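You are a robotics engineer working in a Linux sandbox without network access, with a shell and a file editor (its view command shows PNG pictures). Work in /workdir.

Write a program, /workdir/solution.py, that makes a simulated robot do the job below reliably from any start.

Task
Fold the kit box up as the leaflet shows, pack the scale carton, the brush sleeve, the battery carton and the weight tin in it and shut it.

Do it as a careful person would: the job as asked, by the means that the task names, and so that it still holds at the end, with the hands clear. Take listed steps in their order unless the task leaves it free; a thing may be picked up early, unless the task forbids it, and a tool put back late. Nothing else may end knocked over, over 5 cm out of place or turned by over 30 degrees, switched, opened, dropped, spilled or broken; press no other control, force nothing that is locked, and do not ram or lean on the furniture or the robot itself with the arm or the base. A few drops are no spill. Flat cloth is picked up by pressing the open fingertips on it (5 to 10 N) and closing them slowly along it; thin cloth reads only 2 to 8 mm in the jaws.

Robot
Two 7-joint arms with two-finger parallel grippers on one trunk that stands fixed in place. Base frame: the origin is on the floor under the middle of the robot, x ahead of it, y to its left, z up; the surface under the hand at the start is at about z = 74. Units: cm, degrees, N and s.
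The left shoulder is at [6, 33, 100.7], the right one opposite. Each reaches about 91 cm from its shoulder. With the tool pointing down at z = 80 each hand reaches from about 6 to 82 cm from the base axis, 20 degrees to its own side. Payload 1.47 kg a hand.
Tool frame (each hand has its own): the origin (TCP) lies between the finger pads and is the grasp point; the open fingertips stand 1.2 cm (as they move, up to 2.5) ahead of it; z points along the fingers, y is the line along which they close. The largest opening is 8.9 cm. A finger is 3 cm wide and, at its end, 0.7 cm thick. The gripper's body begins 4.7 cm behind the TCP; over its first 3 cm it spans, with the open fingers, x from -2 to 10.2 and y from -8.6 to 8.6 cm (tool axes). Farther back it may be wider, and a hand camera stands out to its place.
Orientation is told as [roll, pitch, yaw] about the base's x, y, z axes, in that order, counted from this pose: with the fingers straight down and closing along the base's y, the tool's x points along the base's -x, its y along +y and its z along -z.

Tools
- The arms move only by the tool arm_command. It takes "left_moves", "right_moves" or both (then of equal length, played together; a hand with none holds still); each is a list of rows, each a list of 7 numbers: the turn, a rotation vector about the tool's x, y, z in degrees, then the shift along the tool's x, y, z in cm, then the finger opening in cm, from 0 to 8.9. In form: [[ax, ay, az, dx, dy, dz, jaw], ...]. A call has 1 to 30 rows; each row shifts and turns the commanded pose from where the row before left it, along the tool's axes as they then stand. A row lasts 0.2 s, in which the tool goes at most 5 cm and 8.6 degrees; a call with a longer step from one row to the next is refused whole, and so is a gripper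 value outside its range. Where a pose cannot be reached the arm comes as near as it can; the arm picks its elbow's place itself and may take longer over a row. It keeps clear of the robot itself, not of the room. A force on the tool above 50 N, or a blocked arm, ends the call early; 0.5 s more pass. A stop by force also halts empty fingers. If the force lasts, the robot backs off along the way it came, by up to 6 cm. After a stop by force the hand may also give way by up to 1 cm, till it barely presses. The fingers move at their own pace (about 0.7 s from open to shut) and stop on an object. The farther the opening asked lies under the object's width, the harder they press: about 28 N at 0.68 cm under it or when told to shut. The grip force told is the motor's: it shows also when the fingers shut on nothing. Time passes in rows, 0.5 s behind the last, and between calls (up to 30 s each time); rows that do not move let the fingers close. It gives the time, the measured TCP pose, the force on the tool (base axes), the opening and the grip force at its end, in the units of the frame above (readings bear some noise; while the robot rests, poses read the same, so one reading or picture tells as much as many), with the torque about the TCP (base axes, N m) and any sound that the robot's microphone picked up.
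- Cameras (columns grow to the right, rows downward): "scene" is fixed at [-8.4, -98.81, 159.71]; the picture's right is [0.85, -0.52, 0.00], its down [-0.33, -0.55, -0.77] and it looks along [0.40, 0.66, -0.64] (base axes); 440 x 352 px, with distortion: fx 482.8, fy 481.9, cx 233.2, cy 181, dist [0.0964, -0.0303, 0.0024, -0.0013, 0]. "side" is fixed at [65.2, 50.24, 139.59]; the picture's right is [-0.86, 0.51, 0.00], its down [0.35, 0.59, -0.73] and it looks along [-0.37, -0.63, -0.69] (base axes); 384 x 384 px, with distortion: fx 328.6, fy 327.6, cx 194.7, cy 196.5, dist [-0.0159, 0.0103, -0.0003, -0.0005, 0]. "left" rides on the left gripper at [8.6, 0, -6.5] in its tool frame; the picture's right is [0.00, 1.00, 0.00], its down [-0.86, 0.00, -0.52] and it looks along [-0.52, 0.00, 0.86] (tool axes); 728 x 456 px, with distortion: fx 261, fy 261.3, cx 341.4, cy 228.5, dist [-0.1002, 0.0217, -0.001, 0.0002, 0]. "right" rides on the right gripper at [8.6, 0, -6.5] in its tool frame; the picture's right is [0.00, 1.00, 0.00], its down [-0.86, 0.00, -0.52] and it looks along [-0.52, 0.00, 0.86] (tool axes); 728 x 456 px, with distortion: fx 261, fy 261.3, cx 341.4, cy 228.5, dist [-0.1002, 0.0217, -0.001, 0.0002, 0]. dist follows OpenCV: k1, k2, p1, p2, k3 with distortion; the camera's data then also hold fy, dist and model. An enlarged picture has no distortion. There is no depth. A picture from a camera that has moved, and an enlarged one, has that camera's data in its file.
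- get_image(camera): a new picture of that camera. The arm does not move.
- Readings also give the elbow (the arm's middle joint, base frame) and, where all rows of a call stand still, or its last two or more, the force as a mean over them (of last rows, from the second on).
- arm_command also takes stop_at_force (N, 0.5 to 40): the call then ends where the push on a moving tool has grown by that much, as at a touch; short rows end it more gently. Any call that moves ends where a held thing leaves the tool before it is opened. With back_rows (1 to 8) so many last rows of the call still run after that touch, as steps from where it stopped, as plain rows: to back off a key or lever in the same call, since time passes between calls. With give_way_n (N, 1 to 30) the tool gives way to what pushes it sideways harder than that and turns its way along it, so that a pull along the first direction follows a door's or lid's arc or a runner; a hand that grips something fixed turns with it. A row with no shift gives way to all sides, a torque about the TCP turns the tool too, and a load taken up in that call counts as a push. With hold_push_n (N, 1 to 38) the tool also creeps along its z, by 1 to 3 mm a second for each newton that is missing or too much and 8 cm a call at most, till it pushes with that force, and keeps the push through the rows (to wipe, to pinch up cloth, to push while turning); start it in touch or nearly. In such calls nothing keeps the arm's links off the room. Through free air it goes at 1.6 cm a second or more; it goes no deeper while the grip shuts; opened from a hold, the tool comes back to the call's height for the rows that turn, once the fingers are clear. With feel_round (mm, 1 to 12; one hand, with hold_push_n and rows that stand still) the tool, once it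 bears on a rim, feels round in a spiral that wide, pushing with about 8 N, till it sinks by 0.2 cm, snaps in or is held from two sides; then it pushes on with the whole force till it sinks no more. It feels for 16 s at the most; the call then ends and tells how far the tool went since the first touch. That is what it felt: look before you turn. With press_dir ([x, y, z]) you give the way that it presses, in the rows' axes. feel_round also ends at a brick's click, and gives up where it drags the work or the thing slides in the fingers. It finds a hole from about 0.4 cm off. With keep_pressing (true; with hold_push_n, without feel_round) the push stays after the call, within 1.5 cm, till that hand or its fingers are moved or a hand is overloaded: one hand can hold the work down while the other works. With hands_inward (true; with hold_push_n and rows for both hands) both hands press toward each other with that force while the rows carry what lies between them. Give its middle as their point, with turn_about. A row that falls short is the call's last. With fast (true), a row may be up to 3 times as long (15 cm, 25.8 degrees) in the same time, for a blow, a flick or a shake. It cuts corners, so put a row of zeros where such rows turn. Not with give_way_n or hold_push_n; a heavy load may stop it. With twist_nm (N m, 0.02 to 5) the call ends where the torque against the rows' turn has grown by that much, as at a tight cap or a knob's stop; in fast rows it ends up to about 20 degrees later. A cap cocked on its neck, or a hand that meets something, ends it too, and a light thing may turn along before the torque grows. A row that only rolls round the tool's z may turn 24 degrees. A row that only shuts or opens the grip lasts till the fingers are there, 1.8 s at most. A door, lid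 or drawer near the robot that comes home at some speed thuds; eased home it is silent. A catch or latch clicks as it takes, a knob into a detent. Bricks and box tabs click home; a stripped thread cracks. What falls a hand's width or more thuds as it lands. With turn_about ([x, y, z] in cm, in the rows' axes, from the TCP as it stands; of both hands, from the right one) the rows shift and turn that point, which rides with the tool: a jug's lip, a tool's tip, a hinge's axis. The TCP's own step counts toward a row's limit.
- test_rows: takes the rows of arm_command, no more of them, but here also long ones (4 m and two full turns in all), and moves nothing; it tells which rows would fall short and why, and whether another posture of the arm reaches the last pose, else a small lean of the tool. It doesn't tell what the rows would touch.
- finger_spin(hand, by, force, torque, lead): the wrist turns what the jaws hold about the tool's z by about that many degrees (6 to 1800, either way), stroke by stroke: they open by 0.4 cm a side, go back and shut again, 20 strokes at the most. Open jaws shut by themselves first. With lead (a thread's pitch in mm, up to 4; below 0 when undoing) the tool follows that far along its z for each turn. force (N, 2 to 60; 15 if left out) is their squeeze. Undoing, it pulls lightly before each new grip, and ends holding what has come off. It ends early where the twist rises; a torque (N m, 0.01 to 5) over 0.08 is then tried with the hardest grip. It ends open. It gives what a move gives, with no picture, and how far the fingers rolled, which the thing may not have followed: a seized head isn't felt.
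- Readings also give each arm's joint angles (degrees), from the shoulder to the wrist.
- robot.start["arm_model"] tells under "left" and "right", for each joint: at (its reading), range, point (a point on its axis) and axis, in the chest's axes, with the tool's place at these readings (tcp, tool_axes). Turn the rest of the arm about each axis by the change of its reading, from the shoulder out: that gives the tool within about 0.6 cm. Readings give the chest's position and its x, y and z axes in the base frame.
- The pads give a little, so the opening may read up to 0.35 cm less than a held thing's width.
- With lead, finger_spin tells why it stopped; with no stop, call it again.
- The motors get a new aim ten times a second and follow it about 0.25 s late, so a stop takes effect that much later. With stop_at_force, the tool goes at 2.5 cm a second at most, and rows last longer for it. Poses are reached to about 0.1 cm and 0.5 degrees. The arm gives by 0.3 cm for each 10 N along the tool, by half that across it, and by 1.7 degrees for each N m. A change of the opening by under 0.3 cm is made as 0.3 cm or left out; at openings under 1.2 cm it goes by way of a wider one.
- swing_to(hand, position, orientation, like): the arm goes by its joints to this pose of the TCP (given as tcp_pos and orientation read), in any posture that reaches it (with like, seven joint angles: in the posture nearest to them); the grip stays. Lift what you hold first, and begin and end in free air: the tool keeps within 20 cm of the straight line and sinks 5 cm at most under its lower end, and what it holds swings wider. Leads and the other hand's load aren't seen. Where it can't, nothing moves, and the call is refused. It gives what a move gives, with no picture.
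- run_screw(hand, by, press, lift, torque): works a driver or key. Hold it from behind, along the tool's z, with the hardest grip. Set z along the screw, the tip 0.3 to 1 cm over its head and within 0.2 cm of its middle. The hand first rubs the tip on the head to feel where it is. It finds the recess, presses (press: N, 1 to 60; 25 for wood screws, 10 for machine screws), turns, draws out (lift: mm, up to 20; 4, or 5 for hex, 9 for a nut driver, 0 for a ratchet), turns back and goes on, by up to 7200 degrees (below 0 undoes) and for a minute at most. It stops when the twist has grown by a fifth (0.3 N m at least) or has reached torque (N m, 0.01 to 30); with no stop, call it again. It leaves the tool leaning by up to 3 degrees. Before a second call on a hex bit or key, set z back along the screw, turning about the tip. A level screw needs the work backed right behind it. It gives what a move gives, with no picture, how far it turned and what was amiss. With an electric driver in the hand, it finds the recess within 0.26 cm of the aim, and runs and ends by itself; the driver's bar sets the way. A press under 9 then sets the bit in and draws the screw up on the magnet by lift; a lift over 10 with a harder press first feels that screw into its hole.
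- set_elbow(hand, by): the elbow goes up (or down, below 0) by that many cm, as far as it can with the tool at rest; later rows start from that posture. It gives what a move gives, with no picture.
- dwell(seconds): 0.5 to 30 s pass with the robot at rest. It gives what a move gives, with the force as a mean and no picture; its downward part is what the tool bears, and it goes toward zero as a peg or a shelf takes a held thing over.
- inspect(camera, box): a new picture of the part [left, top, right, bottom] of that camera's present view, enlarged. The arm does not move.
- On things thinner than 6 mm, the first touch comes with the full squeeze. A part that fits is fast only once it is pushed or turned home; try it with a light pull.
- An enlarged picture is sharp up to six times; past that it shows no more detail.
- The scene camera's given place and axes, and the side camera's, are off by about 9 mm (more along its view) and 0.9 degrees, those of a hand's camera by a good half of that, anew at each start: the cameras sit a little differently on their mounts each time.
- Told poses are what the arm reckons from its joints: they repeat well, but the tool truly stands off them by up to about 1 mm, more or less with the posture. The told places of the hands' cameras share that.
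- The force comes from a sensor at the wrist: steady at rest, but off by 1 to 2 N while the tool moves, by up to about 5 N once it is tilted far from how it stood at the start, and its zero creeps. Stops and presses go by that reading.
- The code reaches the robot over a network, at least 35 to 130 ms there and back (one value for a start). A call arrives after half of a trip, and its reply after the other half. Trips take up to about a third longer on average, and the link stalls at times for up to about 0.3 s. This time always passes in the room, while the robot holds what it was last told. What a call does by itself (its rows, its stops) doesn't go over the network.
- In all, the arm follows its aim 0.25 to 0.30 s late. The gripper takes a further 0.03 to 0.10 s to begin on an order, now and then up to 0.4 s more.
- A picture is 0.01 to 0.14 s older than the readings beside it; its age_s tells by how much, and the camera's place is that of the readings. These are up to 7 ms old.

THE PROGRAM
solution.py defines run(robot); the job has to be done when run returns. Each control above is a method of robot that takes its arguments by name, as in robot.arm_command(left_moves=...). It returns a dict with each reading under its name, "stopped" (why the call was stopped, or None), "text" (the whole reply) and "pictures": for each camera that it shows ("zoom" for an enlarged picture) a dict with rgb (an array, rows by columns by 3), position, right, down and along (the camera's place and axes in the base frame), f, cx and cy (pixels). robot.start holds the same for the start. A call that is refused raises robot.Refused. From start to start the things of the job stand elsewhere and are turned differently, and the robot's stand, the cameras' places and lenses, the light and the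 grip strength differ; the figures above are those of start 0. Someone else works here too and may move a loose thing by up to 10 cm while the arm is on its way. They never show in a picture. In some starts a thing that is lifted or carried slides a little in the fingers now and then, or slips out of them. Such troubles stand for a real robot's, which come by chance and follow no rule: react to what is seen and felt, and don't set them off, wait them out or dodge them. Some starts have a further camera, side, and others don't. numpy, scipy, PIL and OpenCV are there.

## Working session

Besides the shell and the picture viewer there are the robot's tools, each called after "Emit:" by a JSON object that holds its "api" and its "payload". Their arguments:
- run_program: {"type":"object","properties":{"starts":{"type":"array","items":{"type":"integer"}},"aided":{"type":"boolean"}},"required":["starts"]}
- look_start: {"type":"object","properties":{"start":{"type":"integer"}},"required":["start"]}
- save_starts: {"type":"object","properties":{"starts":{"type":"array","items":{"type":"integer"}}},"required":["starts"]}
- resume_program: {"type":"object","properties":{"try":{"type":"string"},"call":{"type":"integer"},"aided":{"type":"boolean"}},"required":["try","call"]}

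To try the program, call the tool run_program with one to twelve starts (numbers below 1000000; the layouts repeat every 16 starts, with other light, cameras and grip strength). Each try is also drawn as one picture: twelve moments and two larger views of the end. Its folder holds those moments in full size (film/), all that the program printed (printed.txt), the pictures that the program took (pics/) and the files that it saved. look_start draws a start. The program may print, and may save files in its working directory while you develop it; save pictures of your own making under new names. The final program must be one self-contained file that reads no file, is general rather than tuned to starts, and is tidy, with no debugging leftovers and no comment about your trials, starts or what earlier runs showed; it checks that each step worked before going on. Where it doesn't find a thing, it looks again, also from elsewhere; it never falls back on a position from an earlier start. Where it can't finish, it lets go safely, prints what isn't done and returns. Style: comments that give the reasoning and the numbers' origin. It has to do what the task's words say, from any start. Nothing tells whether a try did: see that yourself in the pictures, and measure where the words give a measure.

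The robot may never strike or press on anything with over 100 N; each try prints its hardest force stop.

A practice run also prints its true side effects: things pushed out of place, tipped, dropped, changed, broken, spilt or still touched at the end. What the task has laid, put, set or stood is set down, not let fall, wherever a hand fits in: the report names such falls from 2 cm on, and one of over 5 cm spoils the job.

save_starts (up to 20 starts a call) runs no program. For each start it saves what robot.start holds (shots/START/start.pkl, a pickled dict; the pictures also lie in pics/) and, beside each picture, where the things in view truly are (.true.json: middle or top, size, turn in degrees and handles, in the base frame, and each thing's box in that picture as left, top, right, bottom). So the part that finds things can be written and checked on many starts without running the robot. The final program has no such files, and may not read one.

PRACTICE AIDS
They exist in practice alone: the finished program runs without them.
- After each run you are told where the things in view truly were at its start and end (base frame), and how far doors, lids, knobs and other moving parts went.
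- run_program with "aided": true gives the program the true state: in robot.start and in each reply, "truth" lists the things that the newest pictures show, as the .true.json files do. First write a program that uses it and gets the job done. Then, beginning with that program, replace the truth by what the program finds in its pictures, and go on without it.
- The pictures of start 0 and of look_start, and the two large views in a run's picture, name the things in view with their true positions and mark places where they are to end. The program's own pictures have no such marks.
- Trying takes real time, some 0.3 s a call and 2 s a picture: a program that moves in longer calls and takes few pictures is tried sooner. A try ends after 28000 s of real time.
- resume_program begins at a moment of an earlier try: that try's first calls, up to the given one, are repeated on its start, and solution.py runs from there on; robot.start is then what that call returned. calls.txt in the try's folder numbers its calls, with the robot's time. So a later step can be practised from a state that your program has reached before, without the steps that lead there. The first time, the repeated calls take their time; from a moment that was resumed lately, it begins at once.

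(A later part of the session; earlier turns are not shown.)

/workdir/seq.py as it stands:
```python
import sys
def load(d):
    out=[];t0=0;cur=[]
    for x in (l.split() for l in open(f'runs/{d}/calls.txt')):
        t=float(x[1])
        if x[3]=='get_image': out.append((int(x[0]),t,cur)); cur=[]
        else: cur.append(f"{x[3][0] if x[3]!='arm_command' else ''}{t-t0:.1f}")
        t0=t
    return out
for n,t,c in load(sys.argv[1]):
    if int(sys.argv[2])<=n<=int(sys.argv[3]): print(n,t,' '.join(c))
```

Emit:
{"api": "run_program", "payload": {"starts": [353,341,354,355,356,358,359,363]}}

```text
start 353: the program ran to its end; ended at 1196 s after 609 calls; force stops 0; side effects: none; picture: runs/094_start353/film.png
truly, at the start (base frame, cm): kit box middle [48.1, -22.7, 74.1], turned 176.0 degrees; scale carton middle [57.7, 12.7, 75.9], turned -89.0 degrees; kit box inside top [48.1, -22.8, 74.3], turned 176.0 degrees; brush sleeve middle [49.7, 12.6, 75.7], turned -89.0 degrees; battery carton middle [43.7, 13.6, 75.7], turned -89.0 degrees; weight tin middle [37.2, 11.5, 75.8], turned -89.0 degrees; goods board middle [47.7, 12.6, 74.4], turned -89.0 degrees; kit box back wall middle [47.5, -33.0, 74.1], turned to -0.0 degrees (shut 90.0, open 0.0); kit box left side middle [60.4, -23.4, 74.1], turned to 0.0 degrees (shut 90.0, open 0.0); kit box front wall middle [48.8, -12.4, 74.1], turned to -0.0 degrees (shut 90.0, open 0.0); kit box left back ear middle [59.8, -33.7, 74.1], turned to 0.0 degrees (shut 90.0, open 0.0); kit box right side middle [35.8, -21.9, 74.1], turned to 0.0 degrees (shut 90.0, open 0.0); kit box right back ear middle [35.2, -32.1, 74.1], turned to 0.0 degrees (shut 90.0, open 0.0); kit box wall top middle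 [48.9, -9.4, 74.1], turned to -0.0 degrees (shut 90.0, open 0.0); kit box left front ear middle [61.0, -13.2, 74.1], turned to -0.0 degrees (shut 90.0, open 0.0); kit box lid middle [46.9, -42.8, 74.1], turned to 0.0 degrees (shut 90.0, open 0.0)
truly, at the end (base frame, cm): kit box middle [44.8, -7.7, 74.1], turned 179.0 degrees; scale carton middle [41.0, -8.0, 75.3], turned -91.0 degrees; kit box inside top [44.8, -7.8, 74.3], turned 179.0 degrees; brush sleeve middle [46.7, -7.9, 75.1], turned -91.0 degrees; battery carton middle [50.6, -11.2, 75.1], turned 178.0 degrees; weight tin middle [50.7, -6.0, 75.2], turned -180.0 degrees; kit box back wall middle [44.7, -15.4, 76.8], turned to 87.6 degrees (shut 90.0, open 0.0); kit box lid middle [44.8, -8.4, 79.5], turned to 91.9 degrees (shut 90.0, open 0.0); kit box left back ear middle [51.4, -15.1, 76.8], turned to 89.5 degrees (shut 90.0, open 0.0); kit box right lid wing middle [35.6, -7.9, 77.5], turned to 90.8 degrees (shut 90.0, open 0.0); kit box right side middle [35.1, -7.5, 76.8], turned to 89.5 degrees (shut 90.0, open 0.0); goods board middle [47.7, 12.6, 74.4], turned -89.0 degrees; kit box left lid wing middle [54.0, -8.2, 77.5], turned to 90.5 degrees (shut 90.0, open 0.0); kit box left side middle [54.5, -7.8, 76.8], turned to 89.5 degrees (shut 90.0, open 0.0); kit box wall top middle [44.9, -0.3, 79.4], turned to 91.4 degrees (shut 90.0, open 0.0); kit box lid flap middle [44.9, -1.1, 77.4], turned to 87.8 degrees (shut 90.0, open 0.0)
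truly, parts that move: kit box back wall turns from 90 (shut) to 0 (open) degrees: -0 at the start, -0.3 to 89.6 on the way, 87.6 at the end; kit box left side turns from 90 (shut) to 0 (open) degrees: 0 at the start, 0 to 140.9 on the way, 89.5 at the end; kit box front wall turns from 90 (shut) to 0 (open) degrees: -0 at the start, -0 to 90.5 on the way, 89.5 at the end; kit box left back ear turns from 90 (shut) to 0 (open) degrees: 0 at the start, -13 to 145.5 on the way, 89.5 at the end; kit box right side turns from 90 (shut) to 0 (open) degrees: 0 at the start, 0 to 144.7 on the way, 89.5 at the end; kit box right back ear turns from 90 (shut) to 0 (open) degrees: 0 at the start, -23.6 to 146.4 on the way, 89.5 at the end; kit box wall top turns from 90 (shut) to 0 (open) degrees: -0 at the start, -0 to 92.8 on the way, 91.4 at the end; kit box left front ear turns from 90 (shut) to 0 (open) degrees: -0 at the start, -13.1 to 139.7 on the way, 89.6 at the end
The box is folded, packed and shut.

start 341: the program ran to its end; ended at 152 s after 97 calls; force stops 0; side effects: none; picture: runs/094_start341/film.png
truly, at the start (base frame, cm): kit box middle [39.7, -18.9, 74.1], turned 173.0 degrees; scale carton middle [56.1, 9.9, 75.9], turned -100.0 degrees; kit box inside top [39.7, -19.0, 74.3], turned 173.0 degrees; brush sleeve middle [48.3, 11.3, 75.7], turned -100.0 degrees; battery carton middle [42.5, 13.4, 75.7], turned -100.0 degrees; weight tin middle [35.8, 12.5, 75.8], turned -100.0 degrees; kit box left side middle [51.9, -20.4, 74.1], turned to 0.0 degrees (shut 90.0, open 0.0); kit box left back ear middle [50.7, -30.5, 74.1], turned to 0.0 degrees (shut 90.0, open 0.0); kit box left front ear middle [53.1, -10.2, 74.1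], turned to -0.0 degrees (shut 90.0, open 0.0); leaflet middle [76.3, -12.6, 87.3], turned -96.0 degrees; kit box back wall middle [38.4, -29.1, 74.1], turned to -0.0 degrees (shut 90.0, open 0.0); kit box front wall middle [40.9, -8.6, 74.1], turned to -0.0 degrees (shut 90.0, open 0.0); kit box left lid wing middle [48.4, -40.5, 74.1], turned to 0.0 degrees (shut 90.0, open 0.0); goods board middle [46.3, 11.7, 74.4], turned -100.0 degrees; kit box wall top middle [41.3, -5.6, 74.1], turned to -0.0 degrees (shut 90.0, open 0.0); kit box inner wall middle [41.7, -2.7, 74.1], turned to -0.0 degrees (shut 90.0, open 0.0)
truly, at the end (base frame, cm): kit box middle [39.7, -18.9, 74.1], turned 173.0 degrees; scale carton middle [56.1, 9.9, 75.9], turned -100.0 degrees; kit box inside top [39.7, -19.0, 74.3], turned 173.0 degrees; brush sleeve middle [48.3, 11.3, 75.7], turned -100.0 degrees; battery carton middle [42.5, 13.4, 75.7], turned -100.0 degrees; weight tin middle [35.8, 12.5, 75.8], turned -100.0 degrees; kit box back wall middle [38.4, -29.1, 74.1], turned to -0.0 degrees (shut 90.0, open 0.0); kit box lid middle [37.3, -38.8, 74.1], turned to 0.0 degrees (shut 90.0, open 0.0); kit box right back ear middle [26.2, -27.6, 74.1], turned to 0.0 degrees (shut 90.0, open 0.0); kit box left back ear middle [50.7, -30.5, 74.1], turned to 0.0 degrees (shut 90.0, open 0.0); kit box right side middle [27.5, -17.4, 74.1], turned to -0.0 degrees (shut 90.0, open 0.0); kit box right lid wing middle [26.1, -37.8, 74.1], turned to 0.0 degrees (shut 90.0, open 0.0); kit box left side middle [51.9, -20.4, 74.1], turned to 0.0 degrees (shut 90.0, open 0.0); kit box left lid wing middle [48.4, -40.5, 74.1], turned to 0.0 degrees (shut 90.0, open 0.0); goods board middle [46.3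, 11.7, 74.4], turned -100.0 degrees; kit box front wall middle [40.9, -8.6, 74.1], turned to -0.0 degrees (shut 90.0, open 0.0)
truly, parts that move: kit box left side turns from 90 (shut) to 0 (open) degrees: 0 at the start, 0 to 0 on the way, 0 at the end; kit box left back ear turns from 90 (shut) to 0 (open) degrees: 0 at the start, 0 to 0 on the way, 0 at the end; kit box left front ear turns from 90 (shut) to 0 (open) degrees: -0 at the start, -0 to -0 on the way, -0 at the end; kit box back wall turns from 90 (shut) to 0 (open) degrees: -0 at the start, -0 to -0 on the way, -0 at the end; kit box front wall turns from 90 (shut) to 0 (open) degrees: -0 at the start, -0 to -0 on the way, -0 at the end; kit box left lid wing turns from 90 (shut) to 0 (open) degrees: 0 at the start, 0 to 0 on the way, 0 at the end; kit box wall top turns from 90 (shut) to 0 (open) degrees: -0 at the start, -0 to -0 on the way, -0 at the end; kit box inner wall turns from 90 (shut) to 0 (open) degrees: -0 at the start, -0 to -0 on the way, -0 at the end
Stopped because the blank, the board and the leaflet are not all to be seen. Not done: lay the blank straight; fold the tray; fold the lid; pack the scale carton; pack the brush sleeve; pack the battery carton; pack the weight tin; shut the lid

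start 354: the program ran to its end; ended at 1261 s after 633 calls; force stops 0; side effects: none; picture: runs/094_start354/film.png
truly, at the start (base frame, cm): kit box middle [47.2, -19.6, 74.1], turned -177.0 degrees; scale carton middle [63.4, 15.7, 75.9], turned -93.0 degrees; kit box inside top [47.3, -19.8, 74.3], turned -177.0 degrees; brush sleeve middle [55.4, 16.1, 75.7], turned -93.0 degrees; battery carton middle [49.5, 17.3, 75.7], turned -93.0 degrees; weight tin middle [42.9, 15.7, 75.8], turned -93.0 degrees; kit box front wall middle [46.7, -9.3, 74.1], turned to -0.0 degrees (shut 90.0, open 0.0); goods board middle [53.4, 16.1, 74.4], turned -93.0 degrees; kit box wall top middle [46.5, -6.3, 74.1], turned to -0.0 degrees (shut 90.0, open 0.0); kit box right side middle [34.9, -20.3, 74.1], turned to 0.0 degrees (shut 90.0, open 0.0); kit box right front ear middle [34.4, -10.0, 74.1], turned to -0.0 degrees (shut 90.0, open 0.0); kit box inner wall middle [46.3, -3.4, 74.1], turned to -0.0 degrees (shut 90.0, open 0.0); kit box back wall middle [47.8, -29.9, 74.1], turned to -0.0 degrees (shut 90.0, open 0.0); kit box left side middle [59.5, -18.9, 74.1], turned to 0.0 degrees (shut 90.0, open 0.0); kit box left front ear middle [59.0, -8.7, 74.1], turned to -0.0 degrees (shut 90.0, open 0.0); kit box right back ear middle [35.5, -30.5, 74.1], turned to 0.0 degrees (shut 90.0, open 0.0)
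truly, at the end (base frame, cm): kit box middle [47.0, -4.1, 74.1], turned -180.0 degrees; scale carton middle [43.1, -4.3, 75.3], turned -90.0 degrees; kit box inside top [47.0, -4.2, 74.3], turned -180.0 degrees; brush sleeve middle [48.8, -4.2, 75.1], turned -90.0 degrees; battery carton middle [52.4, -7.4, 75.1], turned 179.0 degrees; weight tin middle [52.8, -2.2, 75.2], turned 178.0 degrees; kit box right back ear middle [40.2, -11.4, 76.8], turned to 89.5 degrees (shut 90.0, open 0.0); kit box back wall middle [47.0, -11.8, 76.8], turned to 87.6 degrees (shut 90.0, open 0.0); kit box lid middle [47.0, -4.8, 79.5], turned to 91.9 degrees (shut 90.0, open 0.0); goods board middle [53.4, 16.1, 74.4], turned -93.0 degrees; kit box right lid wing middle [37.8, -4.4, 77.5], turned to 90.5 degrees (shut 90.0, open 0.0); kit box left back ear middle [53.7, -11.4, 76.8], turned to 89.4 degrees (shut 90.0, open 0.0); kit box wall top middle [46.9, 3.3, 79.4], turned to 90.6 degrees (shut 90.0, open 0.0); kit box right side middle [37.3, -4.1, 76.8], turned to 89.4 degrees (shut 90.0, open 0.0); kit box right front ear middle [40.2, 3.3, 76.8], turned to 89.6 degrees (shut 90.0, open 0.0); kit box front wall middle [46.9, 3.6, 76.8], turned to 89.5 degrees (shut 90.0, open 0.0)
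truly, parts that move: kit box front wall turns from 90 (shut) to 0 (open) degrees: -0 at the start, -0 to 90.6 on the way, 89.5 at the end; kit box wall top turns from 90 (shut) to 0 (open) degrees: -0 at the start, -0 to 92.3 on the way, 90.6 at the end; kit box right side turns from 90 (shut) to 0 (open) degrees: 0 at the start, 0 to 144.7 on the way, 89.4 at the end; kit box right front ear turns from 90 (shut) to 0 (open) degrees: -0 at the start, -23.7 to 141 on the way, 89.6 at the end; kit box inner wall turns from 90 (shut) to 0 (open) degrees: -0 at the start, -3.2 to 122.4 on the way, 88.6 at the end; kit box back wall turns from 90 (shut) to 0 (open) degrees: -0 at the start, -0.4 to 89.8 on the way, 87.6 at the end; kit box left side turns from 90 (shut) to 0 (open) degrees: 0 at the start, 0 to 140.7 on the way, 89.4 at the end; kit box left front ear turns from 90 (shut) to 0 (open) degrees: -0 at the start, -12.6 to 138.7 on the way, 89.6 at the end
Trying again: the battery carton slips out as it is lifted
The box is folded, packed and shut.

start 355: the program ran to its end; ended at 1300 s after 660 calls; force stops 0; side effects: none; picture: runs/094_start355/film.png
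truly, at the start (base frame, cm): kit box middle [45.6, -14.4, 74.1], turned 151.0 degrees; scale carton middle [43.8, 17.3, 75.9], turned 85.0 degrees; kit box inside top [45.5, -14.5, 74.3], turned 151.0 degrees; brush sleeve middle [51.8, 16.6, 75.7], turned 85.0 degrees; battery carton middle [57.7, 15.0, 75.7], turned 85.0 degrees; weight tin middle [64.3, 16.4, 75.8], turned 85.0 degrees; goods board middle [53.8, 16.4, 74.4], turned 85.0 degrees; kit box front wall middle [50.7, -5.4, 74.1], turned to -0.0 degrees (shut 90.0, open 0.0); kit box right side middle [34.9, -8.4, 74.1], turned to -0.0 degrees (shut 90.0, open 0.0); kit box back wall middle [40.6, -23.4, 74.1], turned to -0.0 degrees (shut 90.0, open 0.0); kit box wall top middle [52.1, -2.8, 74.1], turned to -0.0 degrees (shut 90.0, open 0.0); kit box right front ear middle [39.9, 0.6, 74.1], turned to -0.0 degrees (shut 90.0, open 0.0); kit box left side middle [56.4, -20.4, 74.1], turned to -0.0 degrees (shut 90.0, open 0.0); kit box inner wall middle [53.6, -0.2, 74.1], turned to -0.0 degrees (shut 90.0, open 0.0); kit box right back ear middle [29.9, -17.3, 74.1], turned to 0.0 degrees (shut 90.0, open 0.0); kit box left front ear middle [61.4, -11.5, 74.1], turned to -0.0 degrees (shut 90.0, open 0.0)
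truly, at the end (base frame, cm): kit box middle [50.7, -4.7, 74.1], turned 177.0 degrees; scale carton middle [46.9, -4.6, 75.3], turned 86.0 degrees; kit box inside top [50.7, -4.9, 74.3], turned 177.0 degrees; brush sleeve middle [52.6, -5.1, 75.1], turned 86.0 degrees; battery carton middle [56.1, -8.5, 75.1], turned -4.0 degrees; weight tin middle [56.7, -3.5, 75.2], turned -42.0 degrees; kit box right back ear middle [43.5, -11.6, 76.8], turned to 89.5 degrees (shut 90.0, open 0.0); kit box back wall middle [50.2, -12.5, 76.8], turned to 87.6 degrees (shut 90.0, open 0.0); goods board middle [53.8, 16.4, 74.4], turned 85.0 degrees; kit box right lid wing middle [41.5, -4.5, 77.4], turned to 91.1 degrees (shut 90.0, open 0.0); kit box lid middle [50.6, -5.4, 79.4], turned to 92.7 degrees (shut 90.0, open 0.0); kit box right side middle [41.0, -4.1, 76.8], turned to 89.5 degrees (shut 90.0, open 0.0); kit box left back ear middle [57.0, -12.4, 76.8], turned to 89.5 degrees (shut 90.0, open 0.0); kit box right front ear middle [44.4, 3.0, 76.8], turned to 89.6 degrees (shut 90.0, open 0.0); kit box wall top middle [51.1, 2.6, 79.4], turned to 91.7 degrees (shut 90.0, open 0.0); kit box front wall middle [51.1, 3.0, 76.8], turned to 89.5 degrees (shut 90.0, open 0.0)
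truly, parts that move: kit box front wall turns from 90 (shut) to 0 (open) degrees: -0 at the start, -0 to 90.5 on the way, 89.5 at the end; kit box right side turns from 90 (shut) to 0 (open) degrees: -0 at the start, -0 to 145.8 on the way, 89.5 at the end; kit box back wall turns from 90 (shut) to 0 (open) degrees: -0 at the start, -0.3 to 89.6 on the way, 87.6 at the end; kit box wall top turns from 90 (shut) to 0 (open) degrees: -0 at the start, -0 to 93.3 on the way, 91.7 at the end; kit box right front ear turns from 90 (shut) to 0 (open) degrees: -0 at the start, -26.7 to 139.9 on the way, 89.6 at the end; kit box left side turns from 90 (shut) to 0 (open) degrees: -0 at the start, -0 to 140.1 on the way, 89.5 at the end; kit box inner wall turns from 90 (shut) to 0 (open) degrees: -0 at the start, -3.1 to 125.1 on the way, 87.6 at the end; kit box right back ear turns from 90 (shut) to 0 (open) degrees: 0 at the start, -26.7 to 144.2 on the way, 89.5 at the end
Trying again: the weight tin slips out on the way
The box is folded, packed and shut.

start 356: the program ran to its end; ended at 1244 s after 619 calls; force stops 0; side effects: none; picture: runs/094_start356/film.png
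truly, at the start (base frame, cm): kit box middle [46.3, -10.5, 74.1], turned 176.0 degrees; scale carton middle [60.2, 17.2, 75.9], turned -97.0 degrees; kit box inside top [46.3, -10.6, 74.3], turned 176.0 degrees; brush sleeve middle [52.2, 18.2, 75.7], turned -97.0 degrees; battery carton middle [46.4, 19.9, 75.7], turned -97.0 degrees; weight tin middle [39.7, 18.7, 75.8], turned -97.0 degrees; kit box back wall middle [45.6, -20.8, 74.1], turned to -0.0 degrees (shut 90.0, open 0.0); kit box right side middle [34.0, -9.6, 74.1], turned to 0.0 degrees (shut 90.0, open 0.0); kit box right back ear middle [33.4, -19.9, 74.1], turned to 0.0 degrees (shut 90.0, open 0.0); kit box front wall middle [47.0, -0.2, 74.1], turned to -0.0 degrees (shut 90.0, open 0.0); kit box left side middle [58.6, -11.3, 74.1], turned to 0.0 degrees (shut 90.0, open 0.0); kit box left back ear middle [57.9, -21.5, 74.1], turned to 0.0 degrees (shut 90.0, open 0.0); kit box wall top middle [47.2, 2.8, 74.1], turned to -0.0 degrees (shut 90.0, open 0.0); kit box right front ear middle [34.7, 0.6, 74.1], turned to -0.0 degrees (shut 90.0, open 0.0); kit box lid middle [45.0, -30.5, 74.1], turned to 0.0 degrees (shut 90.0, open 0.0); goods board middle [50.2, 18.4, 74.4], turned -97.0 degrees
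truly, at the end (base frame, cm): kit box middle [45.0, -2.1, 74.1], turned 178.0 degrees; scale carton middle [41.4, -2.1, 75.3], turned -92.0 degrees; kit box inside top [45.0, -2.3, 74.3], turned 178.0 degrees; brush sleeve middle [47.0, -2.3, 75.1], turned -92.0 degrees; battery carton middle [50.7, -5.6, 75.1], turned 177.0 degrees; weight tin middle [50.6, -0.6, 75.2], turned 170.0 degrees; kit box right back ear middle [38.0, -9.1, 76.8], turned to 89.5 degrees (shut 90.0, open 0.0); goods board middle [50.2, 18.4, 74.4], turned -97.0 degrees; kit box back wall middle [44.7, -9.9, 76.8], turned to 87.6 degrees (shut 90.0, open 0.0); kit box wall top middle [45.3, 5.3, 79.4], turned to 91.2 degrees (shut 90.0, open 0.0); kit box right front ear middle [38.6, 5.5, 76.8], turned to 89.6 degrees (shut 90.0, open 0.0); kit box left back ear middle [51.4, -9.7, 76.8], turned to 89.5 degrees (shut 90.0, open 0.0); kit box front wall middle [45.3, 5.6, 76.8], turned to 89.5 degrees (shut 90.0, open 0.0); kit box lid middle [45.0, -2.8, 79.4], turned to 92.7 degrees (shut 90.0, open 0.0); kit box inner wall middle [45.3, 4.9, 76.8], turned to 88.0 degrees (shut 90.0, open 0.0); kit box lid flap middle [45.3, 4.4, 77.1], turned to 87.0 degrees (shut 90.0, open 0.0)
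truly, parts that move: kit box back wall turns from 90 (shut) to 0 (open) degrees: -0 at the start, -0.3 to 90 on the way, 87.6 at the end; kit box right side turns from 90 (shut) to 0 (open) degrees: 0 at the start, 0 to 146 on the way, 89.5 at the end; kit box right back ear turns from 90 (shut) to 0 (open) degrees: 0 at the start, -27.3 to 145.9 on the way, 89.5 at the end; kit box front wall turns from 90 (shut) to 0 (open) degrees: -0 at the start, -0 to 90.5 on the way, 89.5 at the end; kit box left side turns from 90 (shut) to 0 (open) degrees: 0 at the start, 0 to 141.2 on the way, 89.5 at the end; kit box left back ear turns from 90 (shut) to 0 (open) degrees: 0 at the start, -13.6 to 146.4 on the way, 89.5 at the end; kit box wall top turns from 90 (shut) to 0 (open) degrees: -0 at the start, -0 to 92.9 on the way, 91.2 at the end; kit box right front ear turns from 90 (shut) to 0 (open) degrees: -0 at the start, -27.4 to 138.6 on the way, 89.6 at the end
The box is folded, packed and shut.

start 358: the program ran to its end; ended at 68 s after 47 calls; force stops 1, the hardest at 53 N; side effects: none; picture: runs/094_start358/film.png
truly, at the start (base frame, cm): kit box middle [35.8, -7.3, 74.1], turned 166.0 degrees; scale carton middle [48.4, 22.2, 75.9], turned -92.0 degrees; kit box inside top [35.8, -7.4, 74.3], turned 166.0 degrees; brush sleeve middle [40.4, 22.4, 75.7], turned -92.0 degrees; battery carton middle [34.5, 23.6, 75.7], turned -92.0 degrees; weight tin middle [27.9, 21.9, 75.8], turned -92.0 degrees; kit box left lid wing middle [41.9, -29.8, 74.1], turned to 0.0 degrees (shut 90.0, open 0.0); duster middle [71.8, -39.8, 76.1], its own corners [[65.7, -42.5, 74.1], [62.3, -34.9, 74.4], [73.2, -44.9, 78.2], [77.3, -48.2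, 74.1]], 21% lying open; kit box left back ear middle [45.3, -20.1, 74.1], turned to 0.0 degrees (shut 90.0, open 0.0); kit box left side middle [47.8, -10.2, 74.1], turned to 0.0 degrees (shut 90.0, open 0.0); kit box lid middle [31.0, -26.8, 74.1], turned to -0.0 degrees (shut 90.0, open 0.0); kit box lid flap middle [28.8, -35.9, 74.1], turned to 0.0 degrees (shut 90.0, open 0.0); kit box back wall middle [33.4, -17.3, 74.1], turned to -0.0 degrees (shut 90.0, open 0.0); kit box left front ear middle [50.2, -0.2, 74.1], turned to -0.0 degrees (shut 90.0, open 0.0); goods board middle [38.4, 22.5, 74.4], turned -92.0 degrees; leaflet middle [68.8, 4.4, 87.3], turned -87.0 degrees
truly, at the end (base frame, cm): kit box middle [36.2, -7.4, 74.2], turned 167.0 degrees; scale carton middle [48.4, 22.2, 75.9], turned -92.0 degrees; kit box inside top [36.1, -7.5, 74.3], turned 167.0 degrees; brush sleeve middle [40.4, 22.4, 75.7], turned -92.0 degrees; battery carton middle [34.5, 23.6, 75.7], turned -92.0 degrees; weight tin middle [27.9, 21.9, 75.8], turned -92.0 degrees; goods board middle [38.4, 22.5, 74.4], turned -92.0 degrees; kit box left lid wing middle [42.3, -29.9, 74.2], turned to 0.1 degrees (shut 90.0, open 0.0); kit box lid middle [31.5, -26.9, 74.1], turned to 0.0 degrees (shut 90.0, open 0.0); kit box left back ear middle [45.8, -20.2, 74.2], turned to -0.0 degrees (shut 90.0, open 0.0); kit box back wall middle [33.8, -17.4, 74.2], turned to -0.0 degrees (shut 90.0, open 0.0); kit box lid flap middle [29.3, -36.0, 74.2], turned to 0.0 degrees (shut 90.0, open 0.0); kit box right lid wing middle [20.5, -24.6, 74.2], turned to 0.1 degrees (shut 90.0, open 0.0); kit box inner wall middle [40.0, 8.4, 74.2], turned to -0.0 degrees (shut 90.0, open 0.0); kit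 box left side middle [48.2, -10.2, 74.2], turned to 0.0 degrees (shut 90.0, open 0.0); kit box right back ear middle [21.8, -14.5, 74.2], turned to 0.0 degrees (shut 90.0, open 0.0)
truly, parts that move: kit box left lid wing turns from 90 (shut) to 0 (open) degrees: 0 at the start, 0 to 0.1 on the way, 0.1 at the end; kit box left back ear turns from 90 (shut) to 0 (open) degrees: 0 at the start, 0 to 0 on the way, -0 at the end; kit box left side turns from 90 (shut) to 0 (open) degrees: 0 at the start, 0 to 0 on the way, 0 at the end; kit box lid turns from 90 (shut) to 0 (open) degrees: -0 at the start, -0 to -0 on the way, 0 at the end; kit box lid flap turns from 90 (shut) to 0 (open) degrees: 0 at the start, 0 to 0 on the way, 0 at the end; kit box back wall turns from 90 (shut) to 0 (open) degrees: -0 at the start, -0 to -0 on the way, -0 at the end; kit box left front ear turns from 90 (shut) to 0 (open) degrees: -0 at the start, -0 to -0 on the way, 0 at the end; kit box right lid wing turns from 90 (shut) to 0 (open) degrees: 0 at the start, 0 to 0.1 on the way, 0.1 at the end
Stopped because stopped in row 3 (right hand): the force on the tool passed its limit at 53 N (the readings are from after the stop); the commanded pose is now the measured one. Not done: lay the blank straight; fold the tray; fold the lid; pack the scale carton; pack the brush sleeve; pack the battery carton; pack the weight tin; shut the lid

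start 359: the program ran to its end; ended at 1053 s after 508 calls; force stops 0; side effects: scale carton was let fall 4 cm into its place; picture: runs/094_start359/film.png
truly, at the start (base frame, cm): kit box middle [46.5, -15.5, 74.1], turned -179.0 degrees; scale carton middle [54.6, 13.2, 75.9], turned -90.0 degrees; kit box inside top [46.5, -15.7, 74.3], turned -179.0 degrees; brush sleeve middle [46.6, 13.2, 75.7], turned -90.0 degrees; battery carton middle [40.6, 14.1, 75.7], turned -90.0 degrees; weight tin middle [34.1, 12.1, 75.8], turned -90.0 degrees; goods board middle [44.6, 13.2, 74.4], turned -90.0 degrees; kit box right side middle [34.2, -15.7, 74.1], turned to 0.0 degrees (shut 90.0, open 0.0); kit box back wall middle [46.7, -25.9, 74.1], turned to -0.0 degrees (shut 90.0, open 0.0); kit box right back ear middle [34.4, -26.0, 74.1], turned to 0.0 degrees (shut 90.0, open 0.0); kit box front wall middle [46.4, -5.2, 74.1], turned to -0.0 degrees (shut 90.0, open 0.0); kit box right front ear middle [34.1, -5.5, 74.1], turned to -0.0 degrees (shut 90.0, open 0.0); kit box wall top middle [46.3, -2.2, 74.1], turned to -0.0 degrees (shut 90.0, open 0.0); kit box left side middle [58.9, -15.4, 74.1], turned to 0.0 degrees (shut 90.0, open 0.0); kit box inner wall middle [46.3, 0.7, 74.1], turned to -0.0 degrees (shut 90.0, open 0.0); kit box left back ear middle [59.0, -25.6, 74.1], turned to 0.0 degrees (shut 90.0, open 0.0)
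truly, at the end (base frame, cm): kit box middle [35.8, -42.3, 74.1], turned -166.0 degrees; scale carton middle [38.4, -14.4, 75.0], turned -73.0 degrees; kit box inside top [35.9, -42.5, 74.3], turned -166.0 degrees; brush sleeve middle [46.6, 13.4, 75.7], turned -90.0 degrees; battery carton middle [40.6, 14.1, 75.7], turned -90.0 degrees; weight tin middle [34.1, 12.1, 75.8], turned -90.0 degrees; kit box wall top middle [34.1, -35.2, 79.5], turned to 90.5 degrees (shut 90.0, open 0.0); kit box left front ear middle [40.6, -33.6, 76.8], turned to 89.6 degrees (shut 90.0, open 0.0); kit box front wall middle [34.0, -34.9, 76.8], turned to 89.5 degrees (shut 90.0, open 0.0); kit box inner wall middle [34.2, -35.6, 76.8], turned to 88.7 degrees (shut 90.0, open 0.0); kit box right front ear middle [27.5, -36.8, 76.8], turned to 89.6 degrees (shut 90.0, open 0.0); kit box left side middle [45.2, -40.0, 76.8], turned to 89.4 degrees (shut 90.0, open 0.0); goods board middle [44.6, 13.2, 74.4], turned -90.0 degrees; kit box right side middle [26.4, -44.6, 76.8], turned to 89.5 degrees (shut 90.0, open 0.0); kit box left back ear middle [44.2, -48.0, 76.8], turned to 85.4 degrees (shut 90.0, open 0.0); kit box left lid wing middle [48.7, -55.7, 83.9], turned to 88.1 degrees (shut 90.0, open 0.0)
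truly, parts that move: kit box right side turns from 90 (shut) to 0 (open) degrees: 0 at the start, 0 to 145 on the way, 89.5 at the end; kit box back wall turns from 90 (shut) to 0 (open) degrees: -0 at the start, -0.4 to 37.8 on the way, 37.8 at the end; kit box right back ear turns from 90 (shut) to 0 (open) degrees: 0 at the start, -24.4 to 145.5 on the way, 85.9 at the end; kit box front wall turns from 90 (shut) to 0 (open) degrees: -0 at the start, -0 to 90.6 on the way, 89.5 at the end; kit box right front ear turns from 90 (shut) to 0 (open) degrees: -0 at the start, -24.5 to 139.8 on the way, 89.6 at the end; kit box wall top turns from 90 (shut) to 0 (open) degrees: -0 at the start, -0 to 92.5 on the way, 90.5 at the end; kit box left side turns from 90 (shut) to 0 (open) degrees: 0 at the start, 0 to 140.3 on the way, 89.4 at the end; kit box inner wall turns from 90 (shut) to 0 (open) degrees: -0 at the start, -1.9 to 123.1 on the way, 88.7 at the end
Trying again: left hand out of reach, approached as far as the arm can
Stopped because left hand out of reach, approached as far as the arm can. Not done: pack the scale carton; pack the brush sleeve; pack the battery carton; pack the weight tin; shut the lid

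start 363: the program ran to its end; ended at 1274 s after 659 calls; force stops 0; side effects: none; picture: runs/094_start363/film.png
truly, at the start (base frame, cm): kit box middle [39.6, -18.1, 74.1], turned -161.0 degrees; scale carton middle [56.2, 13.8, 75.9], turned -88.0 degrees; kit box inside top [39.6, -18.2, 74.3], turned -161.0 degrees; brush sleeve middle [48.2, 13.5, 75.7], turned -88.0 degrees; battery carton middle [42.2, 14.2, 75.7], turned -88.0 degrees; weight tin middle [35.8, 11.9, 75.8], turned -88.0 degrees; goods board middle [46.2, 13.4, 74.4], turned -88.0 degrees; kit box back wall middle [43.0, -27.8, 74.1], turned to -0.0 degrees (shut 90.0, open 0.0); kit box left side middle [51.2, -14.0, 74.1], turned to 0.0 degrees (shut 90.0, open 0.0); kit box front wall middle [36.1, -8.3, 74.1], turned to -0.0 degrees (shut 90.0, open 0.0); kit box left back ear middle [54.6, -23.7, 74.1], turned to 0.0 degrees (shut 90.0, open 0.0); kit box right side middle [28.0, -22.2, 74.1], turned to -0.0 degrees (shut 90.0, open 0.0); kit box right back ear middle [31.4, -31.8, 74.1], turned to 0.0 degrees (shut 90.0, open 0.0); kit box wall top middle [35.2, -5.5, 74.1], turned to -0.0 degrees (shut 90.0, open 0.0); kit box lid middle [46.2, -37.1, 74.1], turned to 0.0 degrees (shut 90.0, open 0.0); kit box left front ear middle [47.8, -4.3, 74.1], turned to -0.0 degrees (shut 90.0, open 0.0)
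truly, at the end (base frame, cm): kit box middle [43.3, -7.0, 74.1], turned -180.0 degrees; scale carton middle [39.5, -7.0, 75.3], turned -91.0 degrees; kit box inside top [43.3, -7.1, 74.3], turned -180.0 degrees; brush sleeve middle [45.2, -7.2, 75.1], turned -89.0 degrees; battery carton middle [49.0, -10.3, 75.1], turned 180.0 degrees; weight tin middle [49.0, -5.2, 75.2], turned -177.0 degrees; kit box right back ear middle [36.5, -14.3, 76.8], turned to 89.5 degrees (shut 90.0, open 0.0); kit box back wall middle [43.3, -14.7, 76.8], turned to 87.6 degrees (shut 90.0, open 0.0); kit box lid middle [43.3, -7.7, 79.5], turned to 92.2 degrees (shut 90.0, open 0.0); kit box left back ear middle [50.0, -14.3, 76.8], turned to 89.5 degrees (shut 90.0, open 0.0); goods board middle [46.2, 13.4, 74.4], turned -88.0 degrees; kit box right lid wing middle [34.1, -7.4, 77.5], turned to 90.8 degrees (shut 90.0, open 0.0); kit box right side middle [33.6, -7.0, 76.8], turned to 89.5 degrees (shut 90.0, open 0.0); kit box left lid wing middle [52.5, -7.3, 77.5], turned to 89.7 degrees (shut 90.0, open 0.0); kit box wall top middle [43.2, 0.4, 79.4], turned to 91.3 degrees (shut 90.0, open 0.0); kit box left side middle [52.9, -6.9, 76.8], turned to 89.5 degrees (shut 90.0, open 0.0)
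truly, parts that move: kit box back wall turns from 90 (shut) to 0 (open) degrees: -0 at the start, -0.3 to 89.5 on the way, 87.6 at the end; kit box left side turns from 90 (shut) to 0 (open) degrees: 0 at the start, 0 to 140.4 on the way, 89.5 at the end; kit box front wall turns from 90 (shut) to 0 (open) degrees: -0 at the start, -0 to 90.6 on the way, 89.5 at the end; kit box left back ear turns from 90 (shut) to 0 (open) degrees: 0 at the start, -11.9 to 144.3 on the way, 89.5 at the end; kit box right side turns from 90 (shut) to 0 (open) degrees: -0 at the start, -0 to 145.6 on the way, 89.5 at the end; kit box right back ear turns from 90 (shut) to 0 (open) degrees: 0 at the start, -26.2 to 145.5 on the way, 89.5 at the end; kit box wall top turns from 90 (shut) to 0 (open) degrees: -0 at the start, -0 to 93 on the way, 91.3 at the end; kit box lid turns from 90 (shut) to 0 (open) degrees: 0 at the start, -0.3 to 92.2 on the way, 92.2 at the end
The box is folded, packed and shut.
```

```bash
cd /workdir; python3 seq.py 094_start358 30 50; tail -12 runs/094_start358/calls.txt | tr '\n' ';'; echo; python3 seq.py 094_start359 410 510; tail -12 runs/094_start359/calls.txt | tr '\n' ';'; ls runs/094_start359/pics/*.png | tail -9
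```

```text
30 43.2 2.0 0.8
33 47.9 2.9 0.8
38 53.9 2.1 0.8 2.2 0.8
36 53.0 s arm_command;37 53.8 s arm_command;38 53.9 s get_image;39 56.4 s arm_command;40 58.1 s arm_command;41 59.2 s arm_command;42 60.0 s arm_command;43 61.5 s arm_command;44 64.3 s arm_command;45 65.1 s arm_command;46 66.7 s arm_command;47 67.9 s arm_command;
420 886.6 2.1 0.9 3.5 3.9 2.0 d12.6 1.5 1.3 1.1 1.2 0.9
428 896.3 2.4 0.9 1.3 0.8 1.5 1.8 0.9
436 912.8 4.9 0.8 4.0 2.7 1.5 1.6 0.9
457 965.7 3.7 0.9 2.0 1.1 1.3 4.3 d3.6 2.0 1.3 1.1 2.9 1.0 2.5 6.6 1.9 d10.6 2.6 1.1 1.4 0.9
465 976.2 3.5 0.8 1.3 0.9 1.4 1.6 0.9
470 986.7 3.0 s3.5 3.1 0.8
474 994.2 2.9 0.8 3.7
482 1004.2 1.1 1.4 1.1 1.1 1.6 2.7 0.8
485 1007.8 2.6 0.9
488 1011.1 2.3 0.9
497 1027.4 s arm_command;498 1031.5 s arm_command;499 1033.0 s arm_command;500 1037.8 s swing_to;501 1042.5 s arm_command;502 1043.4 s arm_command;503 1045.0 s arm_command;504 1048.8 s swing_to;505 1049.9 s arm_command;506 1050.8 s arm_command;507 1051.7 s arm_command;508 1052.9 s arm_command;runs/094_start359/pics/479_left.png
runs/094_start359/pics/487_right.png
runs/094_start359/pics/509_right.png
runs/094_start359/pics/517_left.png
runs/094_start359/pics/522_left.png
runs/094_start359/pics/526_left.png
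runs/094_start359/pics/535_left.png
runs/094_start359/pics/538_left.png
runs/094_start359/pics/541_left.png
```

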